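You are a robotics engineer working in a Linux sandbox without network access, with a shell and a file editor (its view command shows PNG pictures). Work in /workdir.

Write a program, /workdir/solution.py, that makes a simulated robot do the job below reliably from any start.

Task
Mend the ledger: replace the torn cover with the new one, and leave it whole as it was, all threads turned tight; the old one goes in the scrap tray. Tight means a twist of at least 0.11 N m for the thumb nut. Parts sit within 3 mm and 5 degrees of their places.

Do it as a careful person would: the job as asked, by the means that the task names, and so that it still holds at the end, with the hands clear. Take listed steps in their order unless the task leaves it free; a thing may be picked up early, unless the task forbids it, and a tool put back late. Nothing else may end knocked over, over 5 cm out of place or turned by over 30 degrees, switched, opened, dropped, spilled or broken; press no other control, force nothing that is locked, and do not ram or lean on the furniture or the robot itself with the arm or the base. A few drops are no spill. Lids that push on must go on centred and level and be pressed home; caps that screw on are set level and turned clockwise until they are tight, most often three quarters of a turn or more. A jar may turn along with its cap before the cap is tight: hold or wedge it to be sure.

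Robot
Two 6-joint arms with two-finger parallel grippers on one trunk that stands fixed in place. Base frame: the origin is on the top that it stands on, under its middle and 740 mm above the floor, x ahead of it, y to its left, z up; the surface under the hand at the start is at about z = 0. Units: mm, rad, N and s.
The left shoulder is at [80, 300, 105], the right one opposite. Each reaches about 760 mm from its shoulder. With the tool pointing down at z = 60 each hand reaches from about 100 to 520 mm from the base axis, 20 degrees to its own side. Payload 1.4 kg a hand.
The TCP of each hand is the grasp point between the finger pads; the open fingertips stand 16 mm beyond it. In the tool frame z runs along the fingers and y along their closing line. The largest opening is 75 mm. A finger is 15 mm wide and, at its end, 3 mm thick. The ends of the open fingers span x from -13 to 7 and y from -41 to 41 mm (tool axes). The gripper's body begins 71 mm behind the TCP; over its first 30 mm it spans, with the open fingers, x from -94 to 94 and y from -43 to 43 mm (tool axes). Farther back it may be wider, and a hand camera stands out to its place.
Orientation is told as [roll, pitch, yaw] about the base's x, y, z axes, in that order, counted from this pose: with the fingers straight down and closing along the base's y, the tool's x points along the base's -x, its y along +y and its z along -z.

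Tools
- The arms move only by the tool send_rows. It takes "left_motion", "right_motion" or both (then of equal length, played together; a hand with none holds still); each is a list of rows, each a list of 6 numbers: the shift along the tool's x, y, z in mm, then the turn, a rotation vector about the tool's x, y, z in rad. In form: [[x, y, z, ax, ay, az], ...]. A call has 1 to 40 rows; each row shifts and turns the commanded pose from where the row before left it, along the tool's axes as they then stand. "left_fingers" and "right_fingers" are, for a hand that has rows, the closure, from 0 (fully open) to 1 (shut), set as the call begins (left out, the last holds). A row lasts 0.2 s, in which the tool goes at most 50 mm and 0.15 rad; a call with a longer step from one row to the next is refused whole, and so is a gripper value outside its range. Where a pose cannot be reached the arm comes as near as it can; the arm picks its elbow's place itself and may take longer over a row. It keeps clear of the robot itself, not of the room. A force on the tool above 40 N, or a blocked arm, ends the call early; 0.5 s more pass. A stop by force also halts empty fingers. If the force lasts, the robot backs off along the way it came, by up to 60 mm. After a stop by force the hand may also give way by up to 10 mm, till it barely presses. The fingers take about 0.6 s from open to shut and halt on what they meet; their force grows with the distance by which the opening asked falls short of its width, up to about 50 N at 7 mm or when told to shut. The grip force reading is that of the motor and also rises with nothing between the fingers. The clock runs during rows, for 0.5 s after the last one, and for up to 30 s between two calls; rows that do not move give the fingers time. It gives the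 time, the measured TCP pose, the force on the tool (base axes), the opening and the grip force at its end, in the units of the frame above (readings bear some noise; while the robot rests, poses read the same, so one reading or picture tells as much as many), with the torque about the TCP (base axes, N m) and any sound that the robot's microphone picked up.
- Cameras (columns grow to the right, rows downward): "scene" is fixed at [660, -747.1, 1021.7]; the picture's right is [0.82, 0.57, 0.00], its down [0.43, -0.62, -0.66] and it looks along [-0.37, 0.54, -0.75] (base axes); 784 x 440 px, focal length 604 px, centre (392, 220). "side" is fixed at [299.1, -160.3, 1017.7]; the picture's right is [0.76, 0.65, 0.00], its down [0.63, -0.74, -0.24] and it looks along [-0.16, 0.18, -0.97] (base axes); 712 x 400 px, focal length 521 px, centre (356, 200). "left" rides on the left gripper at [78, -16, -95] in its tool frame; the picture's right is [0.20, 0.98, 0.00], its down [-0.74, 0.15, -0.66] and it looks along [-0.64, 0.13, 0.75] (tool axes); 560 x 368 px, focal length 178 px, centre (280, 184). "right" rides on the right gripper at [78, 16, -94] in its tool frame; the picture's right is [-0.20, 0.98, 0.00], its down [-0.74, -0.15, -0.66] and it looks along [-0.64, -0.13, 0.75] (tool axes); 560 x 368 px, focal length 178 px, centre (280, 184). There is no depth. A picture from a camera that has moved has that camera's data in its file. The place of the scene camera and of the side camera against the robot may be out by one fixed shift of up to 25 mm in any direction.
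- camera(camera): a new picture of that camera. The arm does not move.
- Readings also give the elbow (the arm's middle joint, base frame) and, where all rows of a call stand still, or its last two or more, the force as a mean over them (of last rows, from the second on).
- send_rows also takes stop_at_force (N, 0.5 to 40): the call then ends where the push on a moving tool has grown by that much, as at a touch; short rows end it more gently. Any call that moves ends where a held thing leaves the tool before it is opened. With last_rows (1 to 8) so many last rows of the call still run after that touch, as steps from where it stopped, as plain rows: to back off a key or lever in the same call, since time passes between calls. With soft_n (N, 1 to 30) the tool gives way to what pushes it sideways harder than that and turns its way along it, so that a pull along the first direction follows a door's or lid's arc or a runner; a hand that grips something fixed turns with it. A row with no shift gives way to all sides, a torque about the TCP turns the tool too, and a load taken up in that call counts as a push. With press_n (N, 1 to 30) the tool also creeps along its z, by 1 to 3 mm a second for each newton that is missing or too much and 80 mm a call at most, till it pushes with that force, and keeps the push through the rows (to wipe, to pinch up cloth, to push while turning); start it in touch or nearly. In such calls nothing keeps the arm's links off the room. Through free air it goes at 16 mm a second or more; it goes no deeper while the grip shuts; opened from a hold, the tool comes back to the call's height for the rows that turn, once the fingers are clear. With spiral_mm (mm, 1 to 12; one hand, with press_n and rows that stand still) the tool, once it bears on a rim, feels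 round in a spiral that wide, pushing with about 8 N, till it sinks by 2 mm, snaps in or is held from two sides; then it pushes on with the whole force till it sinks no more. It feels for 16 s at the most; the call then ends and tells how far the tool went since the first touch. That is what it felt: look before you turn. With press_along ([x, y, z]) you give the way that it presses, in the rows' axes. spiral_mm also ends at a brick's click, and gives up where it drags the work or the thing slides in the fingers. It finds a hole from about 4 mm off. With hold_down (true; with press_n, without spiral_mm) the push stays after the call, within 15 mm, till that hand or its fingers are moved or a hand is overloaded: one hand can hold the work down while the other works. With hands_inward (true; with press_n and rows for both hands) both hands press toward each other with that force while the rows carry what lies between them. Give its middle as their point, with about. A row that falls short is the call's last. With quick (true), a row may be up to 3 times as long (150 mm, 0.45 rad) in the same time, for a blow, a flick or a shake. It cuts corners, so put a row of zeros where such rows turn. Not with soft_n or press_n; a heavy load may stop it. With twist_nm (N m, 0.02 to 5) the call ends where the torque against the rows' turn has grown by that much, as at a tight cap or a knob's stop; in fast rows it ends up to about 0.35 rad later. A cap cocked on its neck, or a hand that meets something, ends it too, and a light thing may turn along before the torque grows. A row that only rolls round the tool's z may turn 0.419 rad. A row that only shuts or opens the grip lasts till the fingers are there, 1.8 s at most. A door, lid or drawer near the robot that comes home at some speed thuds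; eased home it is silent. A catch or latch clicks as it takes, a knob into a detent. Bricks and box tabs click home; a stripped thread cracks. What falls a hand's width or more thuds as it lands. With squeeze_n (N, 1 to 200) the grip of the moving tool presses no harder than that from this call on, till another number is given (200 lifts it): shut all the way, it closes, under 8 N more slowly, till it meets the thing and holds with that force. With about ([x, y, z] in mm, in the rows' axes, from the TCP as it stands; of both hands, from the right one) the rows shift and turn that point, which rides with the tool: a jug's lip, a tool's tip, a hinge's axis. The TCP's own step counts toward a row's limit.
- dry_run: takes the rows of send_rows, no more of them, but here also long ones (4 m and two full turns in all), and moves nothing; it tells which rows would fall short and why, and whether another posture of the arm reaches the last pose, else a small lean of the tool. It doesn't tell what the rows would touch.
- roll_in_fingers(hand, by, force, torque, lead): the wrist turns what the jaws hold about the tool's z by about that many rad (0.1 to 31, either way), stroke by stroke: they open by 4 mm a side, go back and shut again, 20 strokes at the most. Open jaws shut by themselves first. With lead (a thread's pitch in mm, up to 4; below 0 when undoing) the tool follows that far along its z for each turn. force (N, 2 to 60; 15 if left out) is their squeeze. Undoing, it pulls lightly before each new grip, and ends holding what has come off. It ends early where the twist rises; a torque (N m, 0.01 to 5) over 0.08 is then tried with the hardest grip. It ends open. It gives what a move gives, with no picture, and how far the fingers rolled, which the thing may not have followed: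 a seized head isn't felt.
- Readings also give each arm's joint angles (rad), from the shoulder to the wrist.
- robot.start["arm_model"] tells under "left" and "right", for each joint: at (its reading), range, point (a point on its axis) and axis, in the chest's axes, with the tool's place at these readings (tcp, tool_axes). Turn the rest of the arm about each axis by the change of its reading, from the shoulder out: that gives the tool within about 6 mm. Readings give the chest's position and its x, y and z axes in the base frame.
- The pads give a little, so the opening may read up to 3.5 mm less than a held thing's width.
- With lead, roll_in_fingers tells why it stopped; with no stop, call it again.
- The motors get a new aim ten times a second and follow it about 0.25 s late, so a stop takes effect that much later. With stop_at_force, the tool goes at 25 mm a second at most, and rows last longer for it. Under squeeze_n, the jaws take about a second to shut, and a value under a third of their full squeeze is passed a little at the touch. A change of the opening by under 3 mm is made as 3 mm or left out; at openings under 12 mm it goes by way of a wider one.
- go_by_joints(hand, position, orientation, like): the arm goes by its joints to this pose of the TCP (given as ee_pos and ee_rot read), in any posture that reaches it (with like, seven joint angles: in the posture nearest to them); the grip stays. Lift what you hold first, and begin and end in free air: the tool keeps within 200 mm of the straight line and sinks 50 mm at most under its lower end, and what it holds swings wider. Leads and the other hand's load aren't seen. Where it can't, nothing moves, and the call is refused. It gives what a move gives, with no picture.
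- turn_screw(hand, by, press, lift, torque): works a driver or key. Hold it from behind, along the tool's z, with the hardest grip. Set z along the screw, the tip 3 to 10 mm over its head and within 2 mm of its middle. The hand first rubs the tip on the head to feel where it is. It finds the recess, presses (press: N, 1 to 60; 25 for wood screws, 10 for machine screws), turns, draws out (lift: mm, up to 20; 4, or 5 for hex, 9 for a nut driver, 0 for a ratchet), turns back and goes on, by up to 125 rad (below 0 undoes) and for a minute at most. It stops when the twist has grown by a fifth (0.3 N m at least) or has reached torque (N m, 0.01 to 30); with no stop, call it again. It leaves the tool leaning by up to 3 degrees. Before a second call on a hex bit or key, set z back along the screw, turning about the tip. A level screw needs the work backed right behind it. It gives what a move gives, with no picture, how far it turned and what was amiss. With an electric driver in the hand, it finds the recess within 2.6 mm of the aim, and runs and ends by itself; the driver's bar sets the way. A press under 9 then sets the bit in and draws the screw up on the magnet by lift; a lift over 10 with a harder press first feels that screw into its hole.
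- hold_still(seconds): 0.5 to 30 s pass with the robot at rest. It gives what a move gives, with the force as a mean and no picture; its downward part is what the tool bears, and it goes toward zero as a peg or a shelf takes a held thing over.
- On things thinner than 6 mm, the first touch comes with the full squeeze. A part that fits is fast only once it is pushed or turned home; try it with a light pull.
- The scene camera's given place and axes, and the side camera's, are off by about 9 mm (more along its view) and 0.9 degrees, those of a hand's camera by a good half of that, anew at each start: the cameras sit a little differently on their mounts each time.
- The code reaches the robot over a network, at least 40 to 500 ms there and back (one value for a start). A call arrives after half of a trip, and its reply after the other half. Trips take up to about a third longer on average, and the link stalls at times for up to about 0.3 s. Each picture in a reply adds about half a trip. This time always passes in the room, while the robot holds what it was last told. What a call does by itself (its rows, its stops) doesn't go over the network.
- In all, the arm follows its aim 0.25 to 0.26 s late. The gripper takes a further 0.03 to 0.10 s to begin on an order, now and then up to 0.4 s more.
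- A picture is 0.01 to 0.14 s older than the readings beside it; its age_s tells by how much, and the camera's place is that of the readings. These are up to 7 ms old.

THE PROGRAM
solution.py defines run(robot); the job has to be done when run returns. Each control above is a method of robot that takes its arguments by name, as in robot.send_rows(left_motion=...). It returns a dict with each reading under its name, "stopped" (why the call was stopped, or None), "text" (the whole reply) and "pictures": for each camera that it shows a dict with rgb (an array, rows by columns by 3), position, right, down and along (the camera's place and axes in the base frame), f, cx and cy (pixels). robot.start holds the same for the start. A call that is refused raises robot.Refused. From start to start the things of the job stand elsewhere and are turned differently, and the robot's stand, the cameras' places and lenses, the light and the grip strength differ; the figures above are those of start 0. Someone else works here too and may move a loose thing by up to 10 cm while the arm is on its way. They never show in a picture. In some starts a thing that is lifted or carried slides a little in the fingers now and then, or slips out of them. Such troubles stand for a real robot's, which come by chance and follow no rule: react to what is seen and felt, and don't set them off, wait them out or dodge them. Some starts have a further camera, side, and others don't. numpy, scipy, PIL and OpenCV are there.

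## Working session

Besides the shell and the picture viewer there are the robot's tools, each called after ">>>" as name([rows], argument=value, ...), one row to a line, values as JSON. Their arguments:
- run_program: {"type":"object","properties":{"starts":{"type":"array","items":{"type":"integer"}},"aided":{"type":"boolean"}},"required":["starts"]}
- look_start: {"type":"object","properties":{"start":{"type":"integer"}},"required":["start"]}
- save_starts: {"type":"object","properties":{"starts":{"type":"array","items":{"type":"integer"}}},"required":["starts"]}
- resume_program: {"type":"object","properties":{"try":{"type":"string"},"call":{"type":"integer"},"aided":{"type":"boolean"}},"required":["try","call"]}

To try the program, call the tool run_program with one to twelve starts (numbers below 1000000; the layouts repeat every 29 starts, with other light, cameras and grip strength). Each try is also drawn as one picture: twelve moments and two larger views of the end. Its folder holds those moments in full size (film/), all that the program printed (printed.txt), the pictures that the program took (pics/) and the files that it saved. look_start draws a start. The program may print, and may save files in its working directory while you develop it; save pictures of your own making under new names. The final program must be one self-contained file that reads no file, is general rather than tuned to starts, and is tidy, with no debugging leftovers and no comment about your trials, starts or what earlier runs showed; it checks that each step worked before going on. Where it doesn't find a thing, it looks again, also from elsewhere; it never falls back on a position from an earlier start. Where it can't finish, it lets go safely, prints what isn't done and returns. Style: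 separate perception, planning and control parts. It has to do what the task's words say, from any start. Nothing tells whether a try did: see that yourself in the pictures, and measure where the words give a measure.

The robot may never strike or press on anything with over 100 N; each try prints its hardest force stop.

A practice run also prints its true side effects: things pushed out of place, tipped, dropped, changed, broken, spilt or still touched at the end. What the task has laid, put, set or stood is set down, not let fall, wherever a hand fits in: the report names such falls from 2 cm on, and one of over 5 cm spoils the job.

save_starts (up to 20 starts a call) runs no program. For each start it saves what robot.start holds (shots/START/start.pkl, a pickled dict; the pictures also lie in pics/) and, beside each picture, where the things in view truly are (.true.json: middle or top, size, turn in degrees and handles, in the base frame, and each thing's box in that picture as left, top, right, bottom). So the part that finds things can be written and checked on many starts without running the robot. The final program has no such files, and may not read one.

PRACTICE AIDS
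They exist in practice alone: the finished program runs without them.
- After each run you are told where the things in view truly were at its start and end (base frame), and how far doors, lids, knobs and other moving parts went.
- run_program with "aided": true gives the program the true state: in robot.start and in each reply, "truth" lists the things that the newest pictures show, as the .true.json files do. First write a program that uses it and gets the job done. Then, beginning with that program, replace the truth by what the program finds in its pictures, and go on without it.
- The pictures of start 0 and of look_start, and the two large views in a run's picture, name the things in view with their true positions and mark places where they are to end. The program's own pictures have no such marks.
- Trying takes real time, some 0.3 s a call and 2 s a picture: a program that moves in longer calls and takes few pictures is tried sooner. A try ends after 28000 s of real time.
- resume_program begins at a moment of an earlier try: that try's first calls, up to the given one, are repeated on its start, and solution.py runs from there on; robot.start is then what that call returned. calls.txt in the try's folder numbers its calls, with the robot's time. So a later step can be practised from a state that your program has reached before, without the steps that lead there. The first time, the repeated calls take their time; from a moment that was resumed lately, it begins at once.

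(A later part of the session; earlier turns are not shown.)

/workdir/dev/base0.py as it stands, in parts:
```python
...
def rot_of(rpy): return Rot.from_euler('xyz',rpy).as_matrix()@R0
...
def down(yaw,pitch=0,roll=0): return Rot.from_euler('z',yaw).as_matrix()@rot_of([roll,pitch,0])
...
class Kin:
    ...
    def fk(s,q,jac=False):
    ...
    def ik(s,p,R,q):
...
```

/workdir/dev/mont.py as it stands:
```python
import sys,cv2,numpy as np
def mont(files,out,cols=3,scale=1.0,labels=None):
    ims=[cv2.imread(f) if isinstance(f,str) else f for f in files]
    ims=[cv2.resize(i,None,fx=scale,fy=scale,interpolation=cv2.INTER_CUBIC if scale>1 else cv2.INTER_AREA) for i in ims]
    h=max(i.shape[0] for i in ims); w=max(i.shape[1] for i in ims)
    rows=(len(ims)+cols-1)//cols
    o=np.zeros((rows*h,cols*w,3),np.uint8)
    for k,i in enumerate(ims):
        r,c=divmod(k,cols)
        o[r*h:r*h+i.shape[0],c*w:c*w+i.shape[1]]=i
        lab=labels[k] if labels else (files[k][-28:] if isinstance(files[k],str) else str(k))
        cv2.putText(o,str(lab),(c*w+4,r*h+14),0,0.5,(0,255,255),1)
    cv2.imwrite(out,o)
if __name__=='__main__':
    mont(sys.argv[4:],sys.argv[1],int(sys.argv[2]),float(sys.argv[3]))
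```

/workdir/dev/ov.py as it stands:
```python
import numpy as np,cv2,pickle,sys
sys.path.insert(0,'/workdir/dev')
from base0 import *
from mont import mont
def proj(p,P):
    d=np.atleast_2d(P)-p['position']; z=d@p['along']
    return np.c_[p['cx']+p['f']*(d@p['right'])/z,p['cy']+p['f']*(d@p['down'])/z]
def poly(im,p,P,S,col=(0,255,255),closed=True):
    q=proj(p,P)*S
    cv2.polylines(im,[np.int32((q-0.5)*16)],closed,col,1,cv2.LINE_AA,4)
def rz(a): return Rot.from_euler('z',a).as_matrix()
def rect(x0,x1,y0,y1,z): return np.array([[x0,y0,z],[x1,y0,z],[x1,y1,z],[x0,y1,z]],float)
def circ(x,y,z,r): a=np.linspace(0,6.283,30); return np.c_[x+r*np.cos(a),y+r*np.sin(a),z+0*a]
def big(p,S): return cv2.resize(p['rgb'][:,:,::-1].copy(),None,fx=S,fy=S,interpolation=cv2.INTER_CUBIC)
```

>>> run_program(starts=[0,4,12], aided=true)

```text
start 0: the program ran to its end; ended at 171 s after 77 calls; force stops 0; side effects: none; picture: runs/004_start0/film.png
truly, at the start (base frame, mm): post-bound ledger middle [343.0, 62.0, 23.0], turned 98.0 degrees; new cover middle [252.0, -244.0, 6.0], turned -20.0 degrees; thumb nut middle [403.0, 141.0, 46.0], turned 98.0 degrees; thumb nut middle [264.0, 121.0, 46.0], turned 98.0 degrees; torn cover middle [343.0, 62.0, 33.0], turned 98.0 degrees; scrap top [305.0, 295.0, 4.0], turned 90.0 degrees; scrap tray middle [305.0, 295.0, 14.0], turned 90.0 degrees; pocket volume middle [305.0, -434.0, 62.0], turned 90.0 degrees; pocket volume middle [305.0, -488.0, 62.0], turned 90.0 degrees; sorting stand middle [305.0, -515.0, 19.0], turned 90.0 degrees; pocket volume middle [305.0, -542.0, 62.0], turned -90.0 degrees; pocket volume middle [305.0, -596.0, 62.0], turned 90.0 degrees
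truly, at the end (base frame, mm): post-bound ledger middle [344.0, 62.0, 23.0], turned 98.0 degrees; new cover middle [252.0, -244.0, 6.0], turned -20.0 degrees; thumb nut middle [403.0, 141.0, 46.0], turned 98.0 degrees; thumb nut middle [264.0, 121.0, 46.0], turned 98.0 degrees; torn cover middle [344.0, 62.0, 33.0], turned 98.0 degrees; scrap top [305.0, 295.0, 4.0], turned 90.0 degrees; scrap tray middle [305.0, 295.0, 14.0], turned 90.0 degrees; pocket volume middle [305.0, -434.0, 62.0], turned 90.0 degrees; pocket volume middle [305.0, -488.0, 62.0], turned 90.0 degrees; sorting stand middle [305.0, -515.0, 19.0], turned 90.0 degrees; pocket volume middle [305.0, -542.0, 62.0], turned -90.0 degrees; pocket volume middle [305.0, -596.0, 62.0], turned 90.0 degrees
, -0.03] w 1.0 0.2 None []
49 t 85.3 right aim [ 306.8 -215.6  103. ] err [ -1.7  -1.  -55.5] [-0.21 -0.07  0.67] F [-0.3, 0.1, -0.3] M [-0.02, 0.02, 0.01] w 1.0 0.0 None []
51 t 89.1 right aim [ 253.6 -246.5  107.7] err [  0.3  -1.  -57.2] [-0.42 -0.28  0.52] F [0.4, -0.5, 0.4] M [-0.01, -0.01, 0.05] w 1.0 0.0 None []
53 t 92.5 right aim [ 395.1 -296.6  203.6] err [  0.5  -2.3 -56.8] [ 0.06 -0.29 -0.52] F [3.1, 0.4, 1.0] M [-0.03, 0.04, -0.03] w 1.0 0.0 None []
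54 t 93.9 right aim [ 395.1 -296.6  123.6] err [  3.2  -0.8 -51.9] [-0.06 -0.92 -0.23] F [3.9, -1.0, 1.6] M [0.03, 0.04, 0.01] w 1.0 0.0 None []
55 t 95.3 right aim [ 395.1 -296.6  203.6] err [ -0.9  -0.5 -57.2] [-0.   -0.11 -0.23] F [-1.9, -1.3, -2.2] M [0.03, -0.02, 0.02] w 1.0 0.0 None []
56 t 99.4 right aim [350.1  29.6 141.3] err [ -1.4   0.1 -56.7] [-0.11 -0.11 -0.05] F [-0.4, -0.9, -0.3] M [-0.01, -0.04, 0.0] w 1.0 0.1 None []
58 t 105.8 right aim [300.2  90.7 123.8] err [ -0.2  -0.6 -59.2] [-0.42  0.   -0.33] F [1.4, 1.4, 0.6] M [0.05, 0.01, -0.06] w 1.0 0.0 None []
60 t 112.5 right aim [384.3  23.3 100.4] err [ -6.5   4.2 -55.6] [0.18 0.94 0.83] F [1.9, 2.7, 0.5] M [-0.02, 0.05, -0.04] w 1.0 0.0 None []
62 t 115.3 right aim [358.8  52.5 132.8] err [  0.4  -0.2 -57.3] [ 0.13  0.   -0.27] F [-1.0, -0.4, -1.1] M [0.02, -0.01, 0.02] w 1.0 0.0 None []
64 t 121.6 right aim [334.1  70.1 117.6] err [  0.3  -1.1 -59.3] [-0.28  0.28 -0.6 ] F [0.0, 1.6, 1.4] M [0.02, 0.04, 0.01] w 1.0 0.1 None []
66 t 142.5 right aim [340.9  73.6 112.8] err [ -0.5   0.6 -58.3] [-0.34 -0.21 -0.17] F [0.9, 1.2, 0.6] M [-0.02, -0.03, -0.01] w 1.0 0.1 None []
68 t 146.4 right aim [349.8  69.4 111.2] err [ -2.   -1.1 -56.4] [-0.02 -0.07  0.12] F [-0.2, -1.4, -0.4] M [0.02, 0.03, 0.04] w 1.0 0.0 None []
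70 t 152.0 right aim [336.3  88.4 119.5] err [  0.   -2.4 -59.4] [-0.33 -0.15 -0.69] F [-0.1, -1.1, -0.6] M [-0.03, -0.03, -0.02] w 1.0 0.0 None []
72 t 158.3 right aim [356.4  25.9 104.3] err [ -1.3   3.4 -57.6] [ 0.29 -0.27  0.35] F [0.7, 0.3, 0.1] M [-0.01, -0.03, -0.01] w 1.0 0.1 None []
74 t 165.1 right aim [370.8  59.  100.3] err [ -4.7  -2.2 -54. ] [-0.86 -0.19  0.07] F [-1.4, -1.6, -0.4] M [-0.02, -0.01, -0.03] w 1.0 0.0 None []
76 t 169.0 right aim [ 395.1 -296.6  203.6] err [ -0.8   5.  -55.7] [ 0.06 -0.57 -0.12] F [2.2, -0.9, 0.3] M [0.0, -0.01, 0.01] w 1.0 0.1 None []
77 t 170.5 right aim [ 395.1 -296.6  123.6] err [ -0.7   0.9 -53.6] [ 0.06 -0.57 -0.23] F [1.1, 1.1, 0.9] M [0.01, 0.04, -0.05] w 1.0 0.0 None []

start 4: the program ran to its end; ended at 119 s after 77 calls; force stops 0; side effects: none; picture: runs/004_start4/film.png
truly, at the start (base frame, mm): post-bound ledger middle [303.0, 22.0, 23.0], turned 96.0 degrees; new cover middle [288.0, -268.0, 6.0], turned -21.0 degrees; thumb nut middle [365.0, 99.0, 46.0], turned 96.0 degrees; thumb nut middle [226.0, 83.0, 46.0], turned 96.0 degrees; torn cover middle [303.0, 22.0, 33.0], turned 96.0 degrees; scrap top [255.0, 245.0, 4.0], turned 90.0 degrees; scrap tray middle [255.0, 245.0, 14.0], turned 90.0 degrees; pocket volume middle [255.0, -484.0, 62.0], turned 90.0 degrees; pocket volume middle [255.0, -538.0, 62.0], turned 90.0 degrees; sorting stand middle [255.0, -565.0, 19.0], turned 90.0 degrees; pocket volume middle [255.0, -592.0, 62.0], turned -90.0 degrees; pocket volume middle [255.0, -646.0, 62.0], turned 90.0 degrees
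truly, at the end (base frame, mm): post-bound ledger middle [303.0, 22.0, 23.0], turned 96.0 degrees; new cover middle [234.0, -219.0, 6.0], turned -23.0 degrees; thumb nut middle [365.0, 99.0, 46.0], turned 96.0 degrees; thumb nut middle [226.0, 84.0, 46.0], turned 96.0 degrees; torn cover middle [303.0, 22.0, 33.0], turned 96.0 degrees; scrap top [255.0, 245.0, 4.0], turned 90.0 degrees; scrap tray middle [255.0, 245.0, 14.0], turned 90.0 degrees; pocket volume middle [255.0, -484.0, 62.0], turned 90.0 degrees; pocket volume middle [255.0, -538.0, 62.0], turned 90.0 degrees; sorting stand middle [255.0, -565.0, 19.0], turned 90.0 degrees; pocket volume middle [255.0, -592.0, 62.0], turned -90.0 degrees; pocket volume middle [255.0, -646.0, 62.0], turned 90.0 degrees
0, 0.7] M [0.04, 0.02, 0.02] w 1.3 0.0 None []
49 t 72.7 right aim [ 284.6 -273.3  107.7] err [  1.   -1.1 -55.6] [-0.15 -0.19  0.55] F [2.3, 0.2, 0.6] M [0.01, -0.01, -0.03] w 1.3 0.0 None []
51 t 76.6 right aim [ 308.9 -269.6  147.4] err [ -1.   -0.9 -55.3] [ 0.09  0.57 -0.76] F [0.3, -0.2, -0.6] M [0.02, 0.02, 0.02] w 1.3 0.0 None []
53 t 78.0 right aim [ 396.4 -296.2  201.6] err [ -1.4   0.3 -55.4] [-0.05 -0.4   0.57] F [-4.1, -0.7, -1.5] M [0.04, -0.01, 0.01] w 1.3 0.0 None []
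54 t 79.2 right aim [ 396.4 -296.2  121.6] err [  1.4   0.6 -49.5] [ 0.06 -0.63  0.4 ] F [1.6, -0.1, 0.9] M [-0.02, 0.06, 0.01] w 1.3 0.1 None []
55 t 80.3 right aim [ 396.4 -296.2  201.6] err [ -1.4   1.2 -54.9] [ 0.06 -0.23  0.28] F [-4.4, 0.1, -2.5] M [0.02, -0.02, 0.0] w 1.3 0.1 None []
56 t 83.9 right aim [336.4  41.7 121.8] err [ -0.7  -2.5 -54.4] [0.22 0.17 0.25] F [-1.8, -1.9, -0.4] M [0.0, 0.01, 0.04] w 1.3 0.1 None []
58 t 85.9 right aim [310.1  -9.7 141.3] err [  0.7  -1.1 -56.4] [-0.4  -0.11 -0.27] F [0.0, 1.1, 0.6] M [-0.01, -0.03, -0.02] w 1.3 0.0 None []
60 t 88.4 right aim [370.1 -25.1 102.9] err [ -1.5  -1.1 -53.8] [-0.05 -0.51  0.4 ] F [-1.9, -0.5, 0.2] M [-0.02, 0.0, 0.02] w 1.3 0.1 None []
62 t 93.6 right aim [258.6  25.8 133. ] err [  2.    0.1 -56.6] [-0.25  0.4  -0.67] F [1.9, 1.2, 0.2] M [0.0, 0.01, -0.02] w 1.3 0.1 None []
64 t 95.5 right aim [259.6  50.3 123.8] err [  3.2  -1.3 -56.8] [-0.66 -0.16 -0.82] F [0.8, 1.8, 0.5] M [-0.01, 0.0, -0.01] w 1.3 0.1 None []
66 t 97.6 right aim [289.3  28.5 101.7] err [  0.7  -0.6 -52.8] [ 0.3  -0.56  0.33] F [-2.4, -2.0, -0.4] M [0.0, 0.0, 0.01] w 1.3 0.0 None []
68 t 102.4 right aim [369.5  -8.6 130.9] err [  0.4   1.5 -56.3] [-0.45  0.22  0.25] F [1.0, 1.3, 0.3] M [-0.02, 0.01, -0.01] w 1.3 0.0 None []
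70 t 104.1 right aim [344.4 -16.  100.4] err [  2.8   1.2 -53.4] [-0.   -0.74  0.41] F [0.2, 1.4, 2.1] M [-0.02, -0.02, 0.03] w 1.3 0.0 None []
72 t 109.3 right aim [284.3  30.3 130. ] err [  2.3   0.1 -58.8] [-0.37  0.58 -0.49] F [1.2, 1.0, -0.4] M [0.02, 0.02, 0.0] w 1.3 0.2 None []
74 t 114.3 right aim [308.   10.4 105.4] err [  0.2   1.7 -55.7] [0.04 0.27 0.17] F [-0.2, 2.0, 0.0] M [0.02, -0.03, -0.02] w 1.3 0.0 None []
76 t 117.4 right aim [ 396.4 -296.2  201.6] err [ -1.7  -1.3 -55.4] [-0.   -0.   -0.23] F [-4.3, 0.7, -2.2] M [-0.03, -0.04, -0.04] w 1.3 0.0 None []
77 t 118.5 right aim [ 396.4 -296.2  121.6] err [  1.9  -2.1 -52.9] [-0.06 -0.52 -0.23] F [0.6, 0.5, 1.5] M [-0.02, 0.02, -0.03] w 1.3 0.1 None []

start 12: the program ran to its end; ended at 144 s after 77 calls; force stops 0; side effects: none; picture: runs/004_start12/film.png
truly, at the start (base frame, mm): post-bound ledger middle [257.0, 14.0, 23.0], turned 56.0 degrees; new cover middle [282.0, -265.0, 6.0], turned 74.0 degrees; thumb nut middle [354.0, 32.0, 46.0], turned 56.0 degrees; thumb nut middle [238.0, 110.0, 46.0], turned 56.0 degrees; torn cover middle [257.0, 14.0, 33.0], turned 56.0 degrees; scrap top [305.0, 295.0, 4.0], turned 90.0 degrees; scrap tray middle [305.0, 295.0, 14.0], turned 90.0 degrees; pocket volume middle [305.0, -434.0, 62.0], turned 90.0 degrees; pocket volume middle [305.0, -488.0, 62.0], turned 90.0 degrees; sorting stand middle [305.0, -515.0, 19.0], turned 90.0 degrees; pocket volume middle [305.0, -542.0, 62.0], turned -90.0 degrees; pocket volume middle [305.0, -596.0, 62.0], turned 90.0 degrees
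truly, at the end (base frame, mm): post-bound ledger middle [257.0, 14.0, 23.0], turned 56.0 degrees; new cover middle [282.0, -265.0, 6.0], turned 74.0 degrees; thumb nut middle [354.0, 33.0, 46.0], turned 56.0 degrees; thumb nut middle [238.0, 111.0, 46.0], turned 56.0 degrees; torn cover middle [257.0, 14.0, 33.0], turned 56.0 degrees; scrap top [305.0, 295.0, 4.0], turned 90.0 degrees; scrap tray middle [305.0, 295.0, 14.0], turned 90.0 degrees; pocket volume middle [305.0, -434.0, 62.0], turned 90.0 degrees; pocket volume middle [305.0, -488.0, 62.0], turned 90.0 degrees; sorting stand middle [305.0, -515.0, 19.0], turned 90.0 degrees; pocket volume middle [305.0, -542.0, 62.0], turned -90.0 degrees; pocket volume middle [305.0, -596.0, 62.0], turned 90.0 degrees
.01] w 1.1 0.0 None []
49 t 86.7 right aim [ 283.2 -217.2  100.4] err [ -1.8  -1.2 -56.9] [ 0.25 -0.54 -0.55] F [-1.1, -0.4, -0.5] M [0.05, 0.02, -0.02] w 1.1 0.0 None []
51 t 89.7 right aim [ 271.6 -215.1  150.6] err [  1.8  -0.4 -57.6] [-0.15 -0.49 -0.46] F [0.3, -0.6, -0.5] M [-0.03, -0.03, -0.02] w 1.1 0.1 None []
53 t 93.6 right aim [ 397.  -296.8  207.7] err [ -1.4   0.3 -57.3] [-0.4  -0.46  0.18] F [-4.5, -0.2, -2.7] M [-0.03, -0.01, 0.01] w 1.1 0.1 None []
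54 t 95.0 right aim [ 397.  -296.8  127.7] err [ -0.8  -2.6 -56.4] [-0.4  -0.69 -0.11] F [1.1, -0.1, 1.0] M [-0.03, 0.08, -0.01] w 1.1 0.1 None []
55 t 96.6 right aim [ 397.  -296.8  207.7] err [  0.5  -1.9 -57.6] [-0.4  -0.69 -0.11] F [-3.3, 0.2, -2.7] M [0.01, -0.06, -0.03] w 1.1 0.1 None []
56 t 100.5 right aim [264.9 -16.4 137.1] err [ -2.2  -5.1 -56.2] [-0.08 -0.23  0.14] F [-1.1, -1.7, -0.5] M [0.0, 0.01, 0.04] w 1.1 0.0 None []
58 t 106.0 right aim [226.2  27.4 142. ] err [  1.4  -2.9 -57.7] [-0.24 -0.48 -0.65] F [0.7, 0.3, -0.4] M [0.0, -0.02, -0.02] w 1.1 0.0 None []
60 t 111.5 right aim [283.   24.9 123. ] err [  0.5  -1.6 -56.1] [-0.25 -0.44  0.29] F [0.6, 0.5, 0.2] M [0.01, 0.03, 0.0] w 1.1 0.0 None []
62 t 116.4 right aim [213.2  50.9 107.3] err [  1.7  -2.2 -58.8] [-0.35 -0.57 -0.37] F [0.8, 1.3, -0.5] M [-0.04, -0.04, -0.02] w 1.1 0.0 None []
64 t 118.9 right aim [213.6  25.7 111.8] err [  2.2   0.9 -57. ] [ 0.3  -0.2   0.26] F [-0.4, 0.3, 0.8] M [0.05, 0.03, 0.03] w 1.1 0.0 None []
66 t 124.5 right aim [290.9  37.1 121.8] err [  0.1  -1.5 -57.8] [-0.74 -0.05  0.21] F [0.3, 1.1, -0.2] M [-0.01, 0.02, 0.04] w 1.1 0.2 None []
68 t 127.1 right aim [313.6 -19.2 100.7] err [ -0.2  -0.5 -53.6] [ 0.34 -0.67 -0.17] F [-1.5, -0.9, 1.7] M [0.01, -0.03, -0.01] w 1.1 0.1 None []
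70 t 130.0 right aim [328.6  37.5 106.6] err [ -5.2 -18.2 -56.2] [-3.3   1.44 -0.65] F [-1.7, -4.5, -1.2] M [0.0, 0.03, -0.01] w 0.8 0.0 None []
72 t 132.6 right aim [264.  -14.2 141.3] err [  1.4  -1.8 -59.2] [-0.29  0.04 -0.11] F [0.6, -0.2, -0.4] M [0.02, 0.0, 0.0] w 1.1 0.1 None []
74 t 138.0 right aim [270.6  49.5 104.3] err [ -0.4  -4.3 -55. ] [-0.07 -0.03 -0.37] F [-0.7, -2.3, 0.0] M [0.0, 0.06, 0.0] w 1.1 0.0 None []
76 t 142.9 right aim [ 397.  -296.8  207.7] err [ -5.8   5.1 -54.9] [-0.56 -0.58  2.47] F [-2.8, -0.2, -1.0] M [-0.03, -0.02, -0.01] w 1.1 0.1 None []
77 t 144.3 right aim [ 397.  -296.8  127.7] err [ -2.1   5.1 -52.3] [-0.44 -1.1   2.35] F [1.0, -0.3, 0.5] M [-0.02, 0.03, -0.01] w 1.1 0.1 None []
```

```bash
cd /workdir; for s in 0 4 12; do sed -n '1,3p;15,20p' runs/004_start$s/printed.txt | cut -c1-200; echo; done; python3 - <<'E'
import pickle
L=pickle.load(open('runs/004_start4/log.pkl','rb'))
last=None
for i,(n,k,r) in enumerate(L):
    t=[x for x in r['truth'] if x['name']=='new cover']
    if t and t[0]['centre']!=last: last=t[0]['centre']; print(i,n,last,r.get('right_ee_pos'),r.get('left_ee_pos'))
    ex=[l for l in r['text'].split('\n') if not l.startswith(('left_','right_','time','chest','taken','left joints','right joints'))]
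    if ex: print(i,ex)
print(L[32][1]); print(L[32][2]['text'])
E
```

```text
1 t 1.6 left aim [395.4 297.  201.9] err [ -0.5   1.  -52.5] [ 0.12 -0.34 -0.  ] F [-1.2, 0.9, -0.3] M [-0.02, -0.05, -0.02] w 2.0 0.1 None []
2 t 5.7 left aim [371.1  48.5 142.5] err [ -5.    2.3 -50.1] [-0.18  0.22  0.31] F [-0.5, 1.1, -0.3] M [-0.02, 0.0, 0.03] w 2.0 0.1 None []
4 t 8.2 left aim [369.6  47.1 125.4] err [ -3.3   3.2 -49.6] [ 0.29 -0.37 -0.56] F [0.6, 0.6, 0.6] M [0.0, 0.04, -0.03] w 2.0 0.0 None []
28 t 52.3 left aim [331.5  25.6 123. ] err [ -3.9   2.3 -53.9] [ 0.69  0.25 -0.27] F [0.5, 0.5, -0.1] M [0.05, 0.01, -0.03] w 2.0 0.0 None []
30 t 56.2 left aim [395.4 297.  201.9] err [ -2.6   0.6 -51.5] [-0.17 -0.06 -0.51] F [-4.0, 0.2, -2.8] M [0.01, -0.03, -0.04] w 2.0 0.1 None []
31 t 57.7 left aim [395.4 297.  121.9] err [ -3.2   0.4 -50. ] [-0.06 -0.29 -0.29] F [2.7, -0.3, 1.4] M [-0.02, 0.01, -0.01] w 2.0 0.1 None []
32 t 58.9 right aim [ 395.1 -296.6  203.6] err [ -2.1   0.  -56.2] [-0.   -0.11 -0.  ] F [-2.0, 0.1, 0.0] M [0.02, -0.02, 0.02] w 1.0 0.2 None []
33 t 61.8 right aim [ 299.5 -188.5  129.5] err [  0.5  -1.5 -56.4] [-0.06  0.   -0.09] F [1.3, 0.1, 0.9] M [0.02, 0.03, 0.01] w 1.0 0.1 None []
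35 t 64.9 right aim [ 248.7 -190.2  104.9] err [ -0.4  -0.1 -56.6] [ 0.05 -0.08 -0.66] F [1.9, 0.4, 0.3] M [0.01, -0.01, 0.0] w 1.0 0.1 None []

1 t 1.0 left aim [398.1 296.8 198.2] err [  0.6   0.2 -48. ] [ 0.   -0.46 -0.  ] F [-1.1, 0.3, -0.5] M [-0.01, 0.0, 0.01] w 1.9 0.0 None []
2 t 5.0 left aim [324.9   8.5 142.5] err [ -0.5   1.7 -49.4] [-0.06 -0.16  0.42] F [-0.8, 2.6, -0.7] M [-0.01, 0.01, 0.01] w 1.9 0.0 None []
4 t 6.6 left aim [323.6   5.8 125.4] err [ -0.8   0.9 -48.8] [ 0.06 -0.44 -0.24] F [-0.9, 1.2, -0.5] M [0.0, 0.02, 0.01] w 1.9 0.0 None []
28 t 46.0 left aim [332.6  48.  104.9] err [ -0.9   0.5 -51.1] [ 0.04 -0.18 -0.13] F [-0.1, -0.4, 0.1] M [0.0, 0.0, -0.02] w 1.9 0.1 None []
30 t 48.7 left aim [398.1 296.8 198.2] err [ -1.8   2.8 -49.3] [ 0.23 -0.57  0.17] F [-3.3, -0.3, -2.3] M [0.03, -0.04, 0.02] w 1.9 0.0 None []
31 t 49.8 left aim [398.1 296.8 118.2] err [ -0.5   1.3 -48.4] [ 0.23 -0.34  0.11] F [2.1, 0.5, 0.5] M [0.03, 0.06, -0.02] w 1.9 0.0 None []
32 t 50.8 right aim [ 396.4 -296.2  201.6] err [ -1.6  -0.1 -56. ] [ 0.   -0.17 -0.  ] F [1.7, -0.1, 0.6] M [0.01, -0.03, 0.0] w 1.3 0.1 None []
33 t 54.1 right aim [ 311.2 -242.2  118.9] err [  2.1   0.3 -54.3] [ 0.25  0.17 -0.43] F [2.0, 1.4, 0.9] M [-0.04, 0.04, -0.04] w 1.3 0.0 None []
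35 t 56.0 right aim [ 285.6 -246.8  116.8] err [  2.5   0.1 -55.2] [-0.49 -0.16  0.2 ] F [1.1, 0.3, -0.1] M [-0.01, -0.02, 0.03] w 1.3 0.1 None []

1 t 1.1 left aim [398.1 296.2 195. ] err [  3.2   0.7 -45.5] [-0.12 -1.26  0.  ] F [-2.0, 0.1, -0.7] M [0.01, -0.08, 0.01] w 2.2 0.0 None []
2 t 5.7 left aim [274.4   1.1 142.5] err [ -1.9   3.3 -44.5] [0.08 0.05 0.52] F [0.3, 1.6, -0.8] M [-0.02, 0.03, 0.03] w 2.2 0.2 None []
4 t 8.2 left aim [273.   -2.5 125.4] err [ -0.5   1.5 -44.2] [ 0.12 -0.38 -0.36] F [-1.4, 2.1, 0.7] M [0.0, 0.0, 0.02] w 2.2 0.1 None []
28 t 50.4 left aim [297.   10.9 154.6] err [  1.5   2.1 -48.3] [ 0.35 -0.12 -0.18] F [1.4, -0.4, 0.4] M [0.02, 0.01, 0.0] w 2.2 0.0 None []
30 t 54.0 left aim [398.1 296.2 195. ] err [  3.3  -3.5 -46.2] [-0.35 -1.14 -0.29] F [-5.7, 0.2, -3.4] M [-0.01, -0.1, 0.05] w 2.2 0.0 None []
31 t 55.5 left aim [398.1 296.2 115. ] err [  0.9  -2.9 -47.1] [-0.34 -0.11 -0.17] F [1.3, -1.1, 1.4] M [-0.02, 0.04, 0.01] w 2.2 0.0 None []
32 t 56.8 right aim [ 397.  -296.8  207.7] err [ -1.7   0.2 -58.7] [-0.   -0.17 -0.06] F [-1.1, -0.3, -1.1] M [0.03, 0.0, 0.0] w 1.1 0.1 None []
33 t 59.4 right aim [ 321.3 -261.3  131.3] err [ -0.1  -2.  -56.7] [-0.22 -0.07 -0.77] F [1.0, 0.4, -0.3] M [-0.05, 0.0, -0.03] w 1.1 0.2 None []
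35 t 63.9 right aim [ 344.9 -267.9  118. ] err [ -1.1   0.1 -57.4] [ 0.14 -0.28  0.16] F [-1.2, 0.0, 0.6] M [0.02, 0.0, 0.02] w 1.1 0.1 None []

0 start [288.0, -268.0, 6.0] [396.4, -296.2, 121.6] [398.1, 296.8, 118.2]
1 ['left hand out of reach, approached as far as the arm can: row 2 (row 2: joint 4 at its end (1 is at the shoulder); short by 23.0 mm and 0.0 rad)']
32 ['right hand out of reach, approached as far as the arm can: row 2 (row 2: joint 4 at its end (1 is at the shoulder); short by 28.0 mm and 0.0 rad)']
33 send_rows [234.0, -219.0, 6.0] [313.3, -241.9, 64.6] [397.1, 298.7, 69.7]
{'right_motion': [[0.7465691060466769, 0.15993632447562234, -26.655734205853737, 0.0, 0.0, 0.0], [0.7465691060466769, 0.15993632447562234, -26.655734205853737, 0.0, 0.0, 0.0], [0.7465691060466769, 0.15993632447562234, -26.655734205853737, 0.0, 0.0, 0.0]], 'right_fingers': 0.98}
time: 50.8
left_ee_pos: [397.2, 298.7, 69.7]
left_ee_rot: [0.002, 0.004, 0.003]
left_contact_force: [1.7, -0.4, 0.5]
left_moment: [0.03, 0.02, 0.0]
left_gripper_width: 1.9
left_grasp_force: 0.1
left_joint angles: [0.003, 0.44, 0.0, 1.506, 1.199, 1.573, 0.007]
left_elbow: [192.2, 298.9, 344.0]
right_ee_pos: [394.8, -296.3, 145.6]
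right_ee_rot: [0.006, 0.025, 0.002]
right_contact_force: [1.7, -0.1, 0.6]
right_moment: [0.01, -0.03, 0.0]
right_gripper_width: 1.3
right_grasp_force: 0.1
right_joint angles: [0.007, 0.456, 0.0, 1.187, 1.524, 1.566, 0.005]
right_elbow: [196.0, -298.9, 342.1]
right hand out of reach, approached as far as the arm can: row 2 (row 2: joint 4 at its end (1 is at the shoulder); short by 28.0 mm and 0.0 rad)
right joints allow a turn about the tool's z of: [2.094, -2.094]
chest position: [0.1, -0.0, 104.9]
chest axes: [[1.0, 0.0, 0.0], [0.0, 1.0, 0.0], [0.0, 0.0, 1.0]]
```

```bash
cd /workdir; python3 - <<'E'
import sys; sys.path.insert(0,'dev')
from ov import *
np.set_printoptions(suppress=True,precision=3,linewidth=200)
L=pickle.load(open('runs/004_start0/log.pkl','rb'))
K=Kin(L[0][2],'right')
err=[]
for n,k,r in L:
    if 'right_ee_pos' in r:
        p,R=K.fk(np.array(r['right_joint angles'])[K.k]); err.append(np.r_[p-r['right_ee_pos'],np.degrees(Rot.from_matrix(R@rot_of(r['right_ee_rot']).T).as_rotvec())])
print('fk err',np.abs(err).max(0),np.std(err,0))
for roll in (0,1.57):
  for pitch in (0,-0.1,-0.2,-0.4):
    out=[]
    for rad in range(80,640,40):
        ok=[]
        for z in range(10,400,5):
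            p=np.array([60+rad,-300,z]);R=Rot.from_euler('y',pitch).as_matrix()@down(roll)
            q,e=K.ik(p,R,K.q0)
            if e<1e-3 and (q>K.rng[:,0]).all() and (q<K.rng[:,1]).all(): ok.append(z)
        out.append(f'{rad}:{min(ok)}-{max(ok)}' if ok else f'{rad}:no')
    print(roll,pitch,' '.join(out))
ims=[r['pictures'][k['camera']]['rgb'][:,:,::-1].copy() for n,k,r in L if n=='camera']
mont(ims[0:34:3],'view/a.png',3,1.1)
E
```

```text
fk err [0.699 0.508 0.511 0.2   0.13  0.114] [0.203 0.204 0.217 0.049 0.053 0.041]
0 0 80:10-135 120:10-155 160:10-170 200:10-175 240:10-175 280:10-170 320:10-160 360:10-140 400:10-110 440:10-65 480:no 520:no 560:no 600:no
0 -0.1 80:10-145 120:10-170 160:10-185 200:10-195 240:10-200 280:10-195 320:10-185 360:10-170 400:10-145 440:10-110 480:10-45 520:no 560:no 600:no
0 -0.2 80:10-155 120:10-185 160:10-205 200:10-215 240:10-220 280:10-220 320:10-215 360:10-200 400:10-180 440:10-145 480:10-100 520:no 560:no 600:no
0 -0.4 80:10-180 120:10-220 160:10-245 200:10-260 240:10-270 280:10-270 320:10-270 360:10-260 400:10-245 440:10-220 480:10-180 520:10-125 560:10-35 600:no
1.57 0 80:10-110 120:10-140 160:10-160 200:10-170 240:10-175 280:10-175 320:10-170 360:10-160 400:10-140 440:10-110 480:10-65 520:no 560:no 600:no
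1.57 -0.1 80:10-120 120:10-150 160:10-175 200:10-190 240:10-200 280:10-205 320:10-200 360:10-190 400:10-175 440:10-150 480:10-115 520:10-55 560:no 600:no
1.57 -0.2 80:10-120 120:10-165 160:10-190 200:10-210 240:10-225 280:10-230 320:10-230 360:10-220 400:10-210 440:10-190 480:10-155 520:10-110 560:10-20 600:no
1.57 -0.4 80:10-105 120:10-190 160:10-230 200:10-260 240:10-275 280:10-285 320:10-290 360:10-285 400:10-275 440:10-260 480:10-235 520:10-195 560:10-140 600:10-50
```

View /workdir/view/a.png

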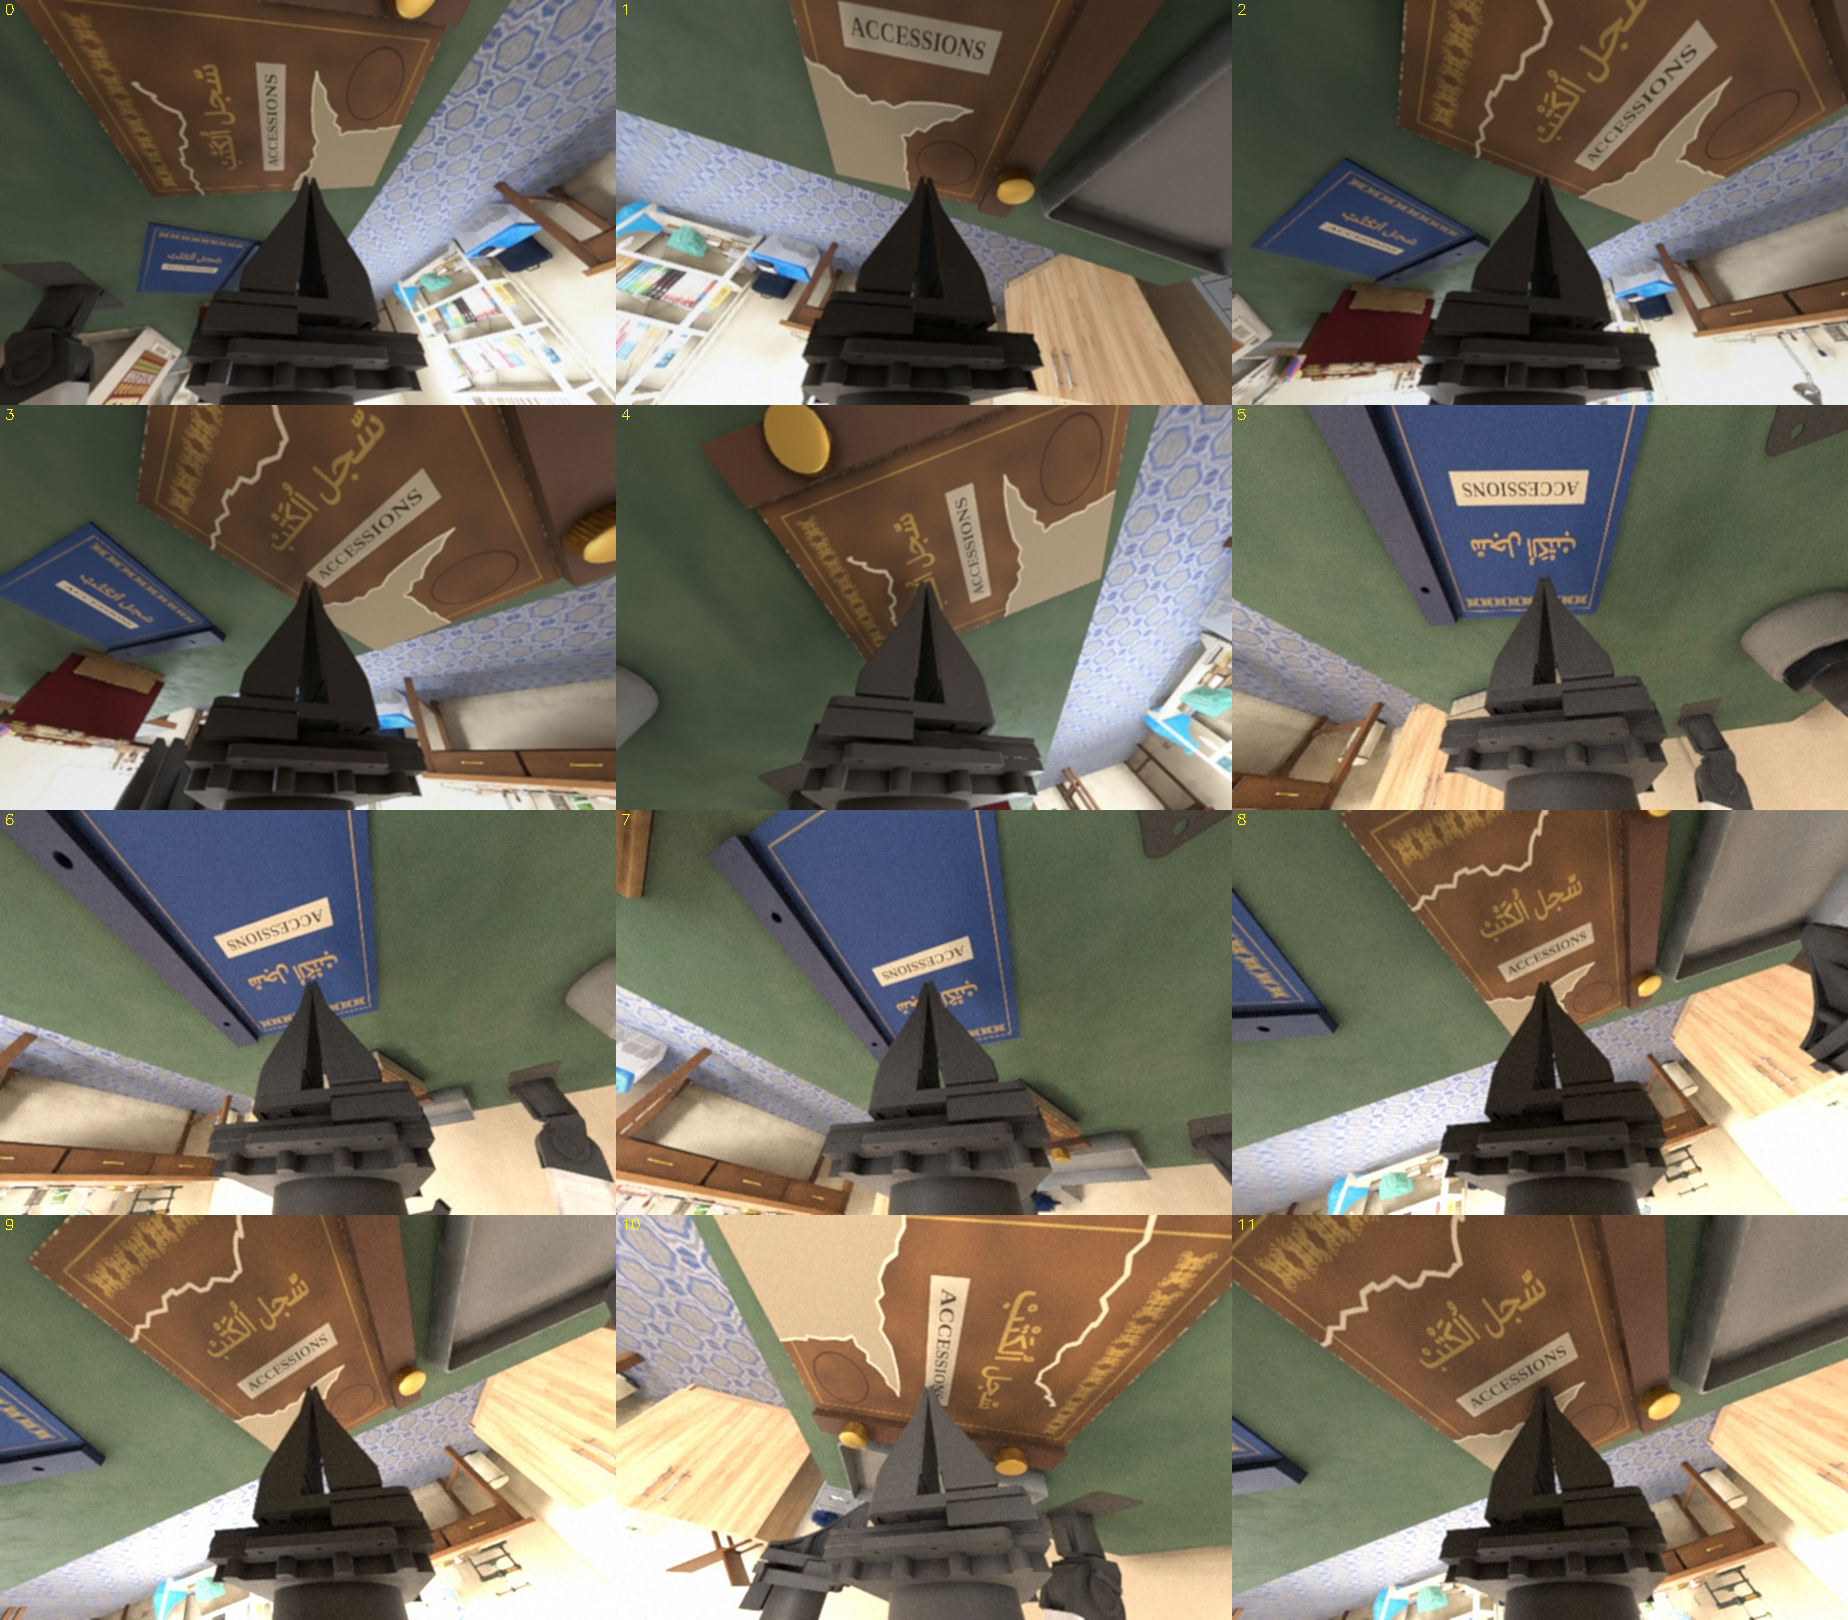

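```bash
cd /workdir; cat >> dev/ov.py <<'E'
def cam_of(p):
    R=Rot.from_matrix(np.array([p['right'],p['down'],p['along']]).T).as_matrix(); return R,np.array(p['position'],float)
def with_pose(p,R,t):
    q=dict(p); q.update(right=R[:,0],down=R[:,1],along=R[:,2],position=t); return q
def rectify(p,z,x0,x1,y0,y1,res):
    X,Y=np.meshgrid(np.arange(x0,x1,res)+res/2,np.arange(y1,y0,-res)-res/2)
    uv=proj(p,np.c_[X.ravel(),Y.ravel(),np.full(X.size,z)]).reshape(*X.shape,2).astype(np.float32)-0.5
    return cv2.remap(p['rgb'],uv[...,0],uv[...,1],cv2.INTER_CUBIC)
def grid(im,x0,y1,res,step=10):
    im=im.copy();h,w=im.shape[:2]
    for x in range(-200,200,step):
        u=int((x-x0)/res)
        if 0<=u<w: im[:,u]=im[:,u]*0.7+70*(1+(x==0)); cv2.putText(im,str(x),(u+1,10),0,0.35,(255,255,0),1)
    for y in range(-200,200,step):
        v=int((y1-y)/res)
        if 0<=v<h: im[v]=im[v]*0.7+70; cv2.putText(im,str(y),(0,v-1),0,0.35,(255,255,0),1)
    return im
E
python3 - <<'E'
import sys; sys.path.insert(0,'dev')
from ov import *
import json
from scipy.optimize import least_squares
out=[]
for name,z in(('torn cover',29.5),('new cover',2.5)):
    x0,x1,y0,y1,res=-100,100,-130,130,0.25
    stack=[]
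    for s in range(40):
        d=pickle.load(open(f'shots/{s}/start.pkl','rb'));T=[t for t in json.load(open(f'shots/{s}/pics/000_scene.true.json'))['things'] if t['name']==name][0]
        for c in('side','scene'):
            p=d['pictures'][c];R,t=cam_of(p);Q=rz(np.radians(T['yaw']))
            q=with_pose(p,Q.T@R,Q.T@(t-[*T['centre'][:2],0]))
            im=rectify(q,z,-150,150,-170,170,1.0)
            stack.append((q,im))
    # register on a colour mask, then refine on the running mean
    def mask(im):
        f=im.astype(np.float32)+5; s=f.sum(2)
        return ((f[...,0]-f[...,1])/s>0.01 if name[0]=='t' else (f[...,2]-f[...,0])/s>0.2).astype(np.float32)
    tm=np.zeros((240,180),np.float32);tm[8:233,8:173]=1
    good=[]
    for q,im in stack:
        r=cv2.matchTemplate(mask(im),tm,cv2.TM_CCOEFF_NORMED);_,v,_,l=cv2.minMaxLoc(r)
        if v>0.7 and q['along'][2]<-0.85:
            dx=l[0]+90.5-150;dy=170-(l[1]+120.5)
            q=dict(q);q['position']=q['position']-[dx,dy,0];good.append(q)
    ims=[rectify(q,z,x0,x1,y0,y1,0.5).astype(np.float32) for q in good]
    for it in range(3):
        ref=np.median([i/i.mean() for i in ims],0).astype(np.float32);new=[]
        for i in ims:
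            try:
                _,W=cv2.findTransformECC(ref.mean(2),(i/i.mean()).mean(2),np.eye(2,3,dtype=np.float32),cv2.MOTION_AFFINE,(3,50,1e-5),None,3)
                new.append(cv2.warpAffine(i,W,i.shape[1::-1],flags=cv2.INTER_CUBIC|cv2.WARP_INVERSE_MAP,borderMode=cv2.BORDER_REPLICATE))
            except cv2.error: pass
        ims=new
    ref=np.median([i/i.mean()*100 for i in ims],0);print(len(ims))
    im=cv2.resize(np.clip(ref,0,255).astype(np.uint8),None,fx=2,fy=2,interpolation=cv2.INTER_CUBIC)
    out.append(grid(im[:,:,::-1],x0,y1,res))
mont(out,'view/a.png',2)
E
```

```text
23
0
numpy/_core/fromnumeric.py:3860: RuntimeWarning: Mean of empty slice.
  return _methods._mean(a, axis=axis, dtype=dtype,
numpy/_core/_methods.py:144: RuntimeWarning: invalid value encountered in scalar divide
  ret = ret.dtype.type(ret / rcount)
<stdin>:37: RuntimeWarning: invalid value encountered in cast
Traceback (most recent call last):
  File "<stdin>", line 37, in <module>
cv2.error: OpenCV(4.12.0) :-1: error: (-5:Bad argument) in function 'resize'
> Overload resolution failed:
>  - src is not a numpy array, neither a scalar
>  - Expected Ptr<cv::UMat> for argument 'src'
```

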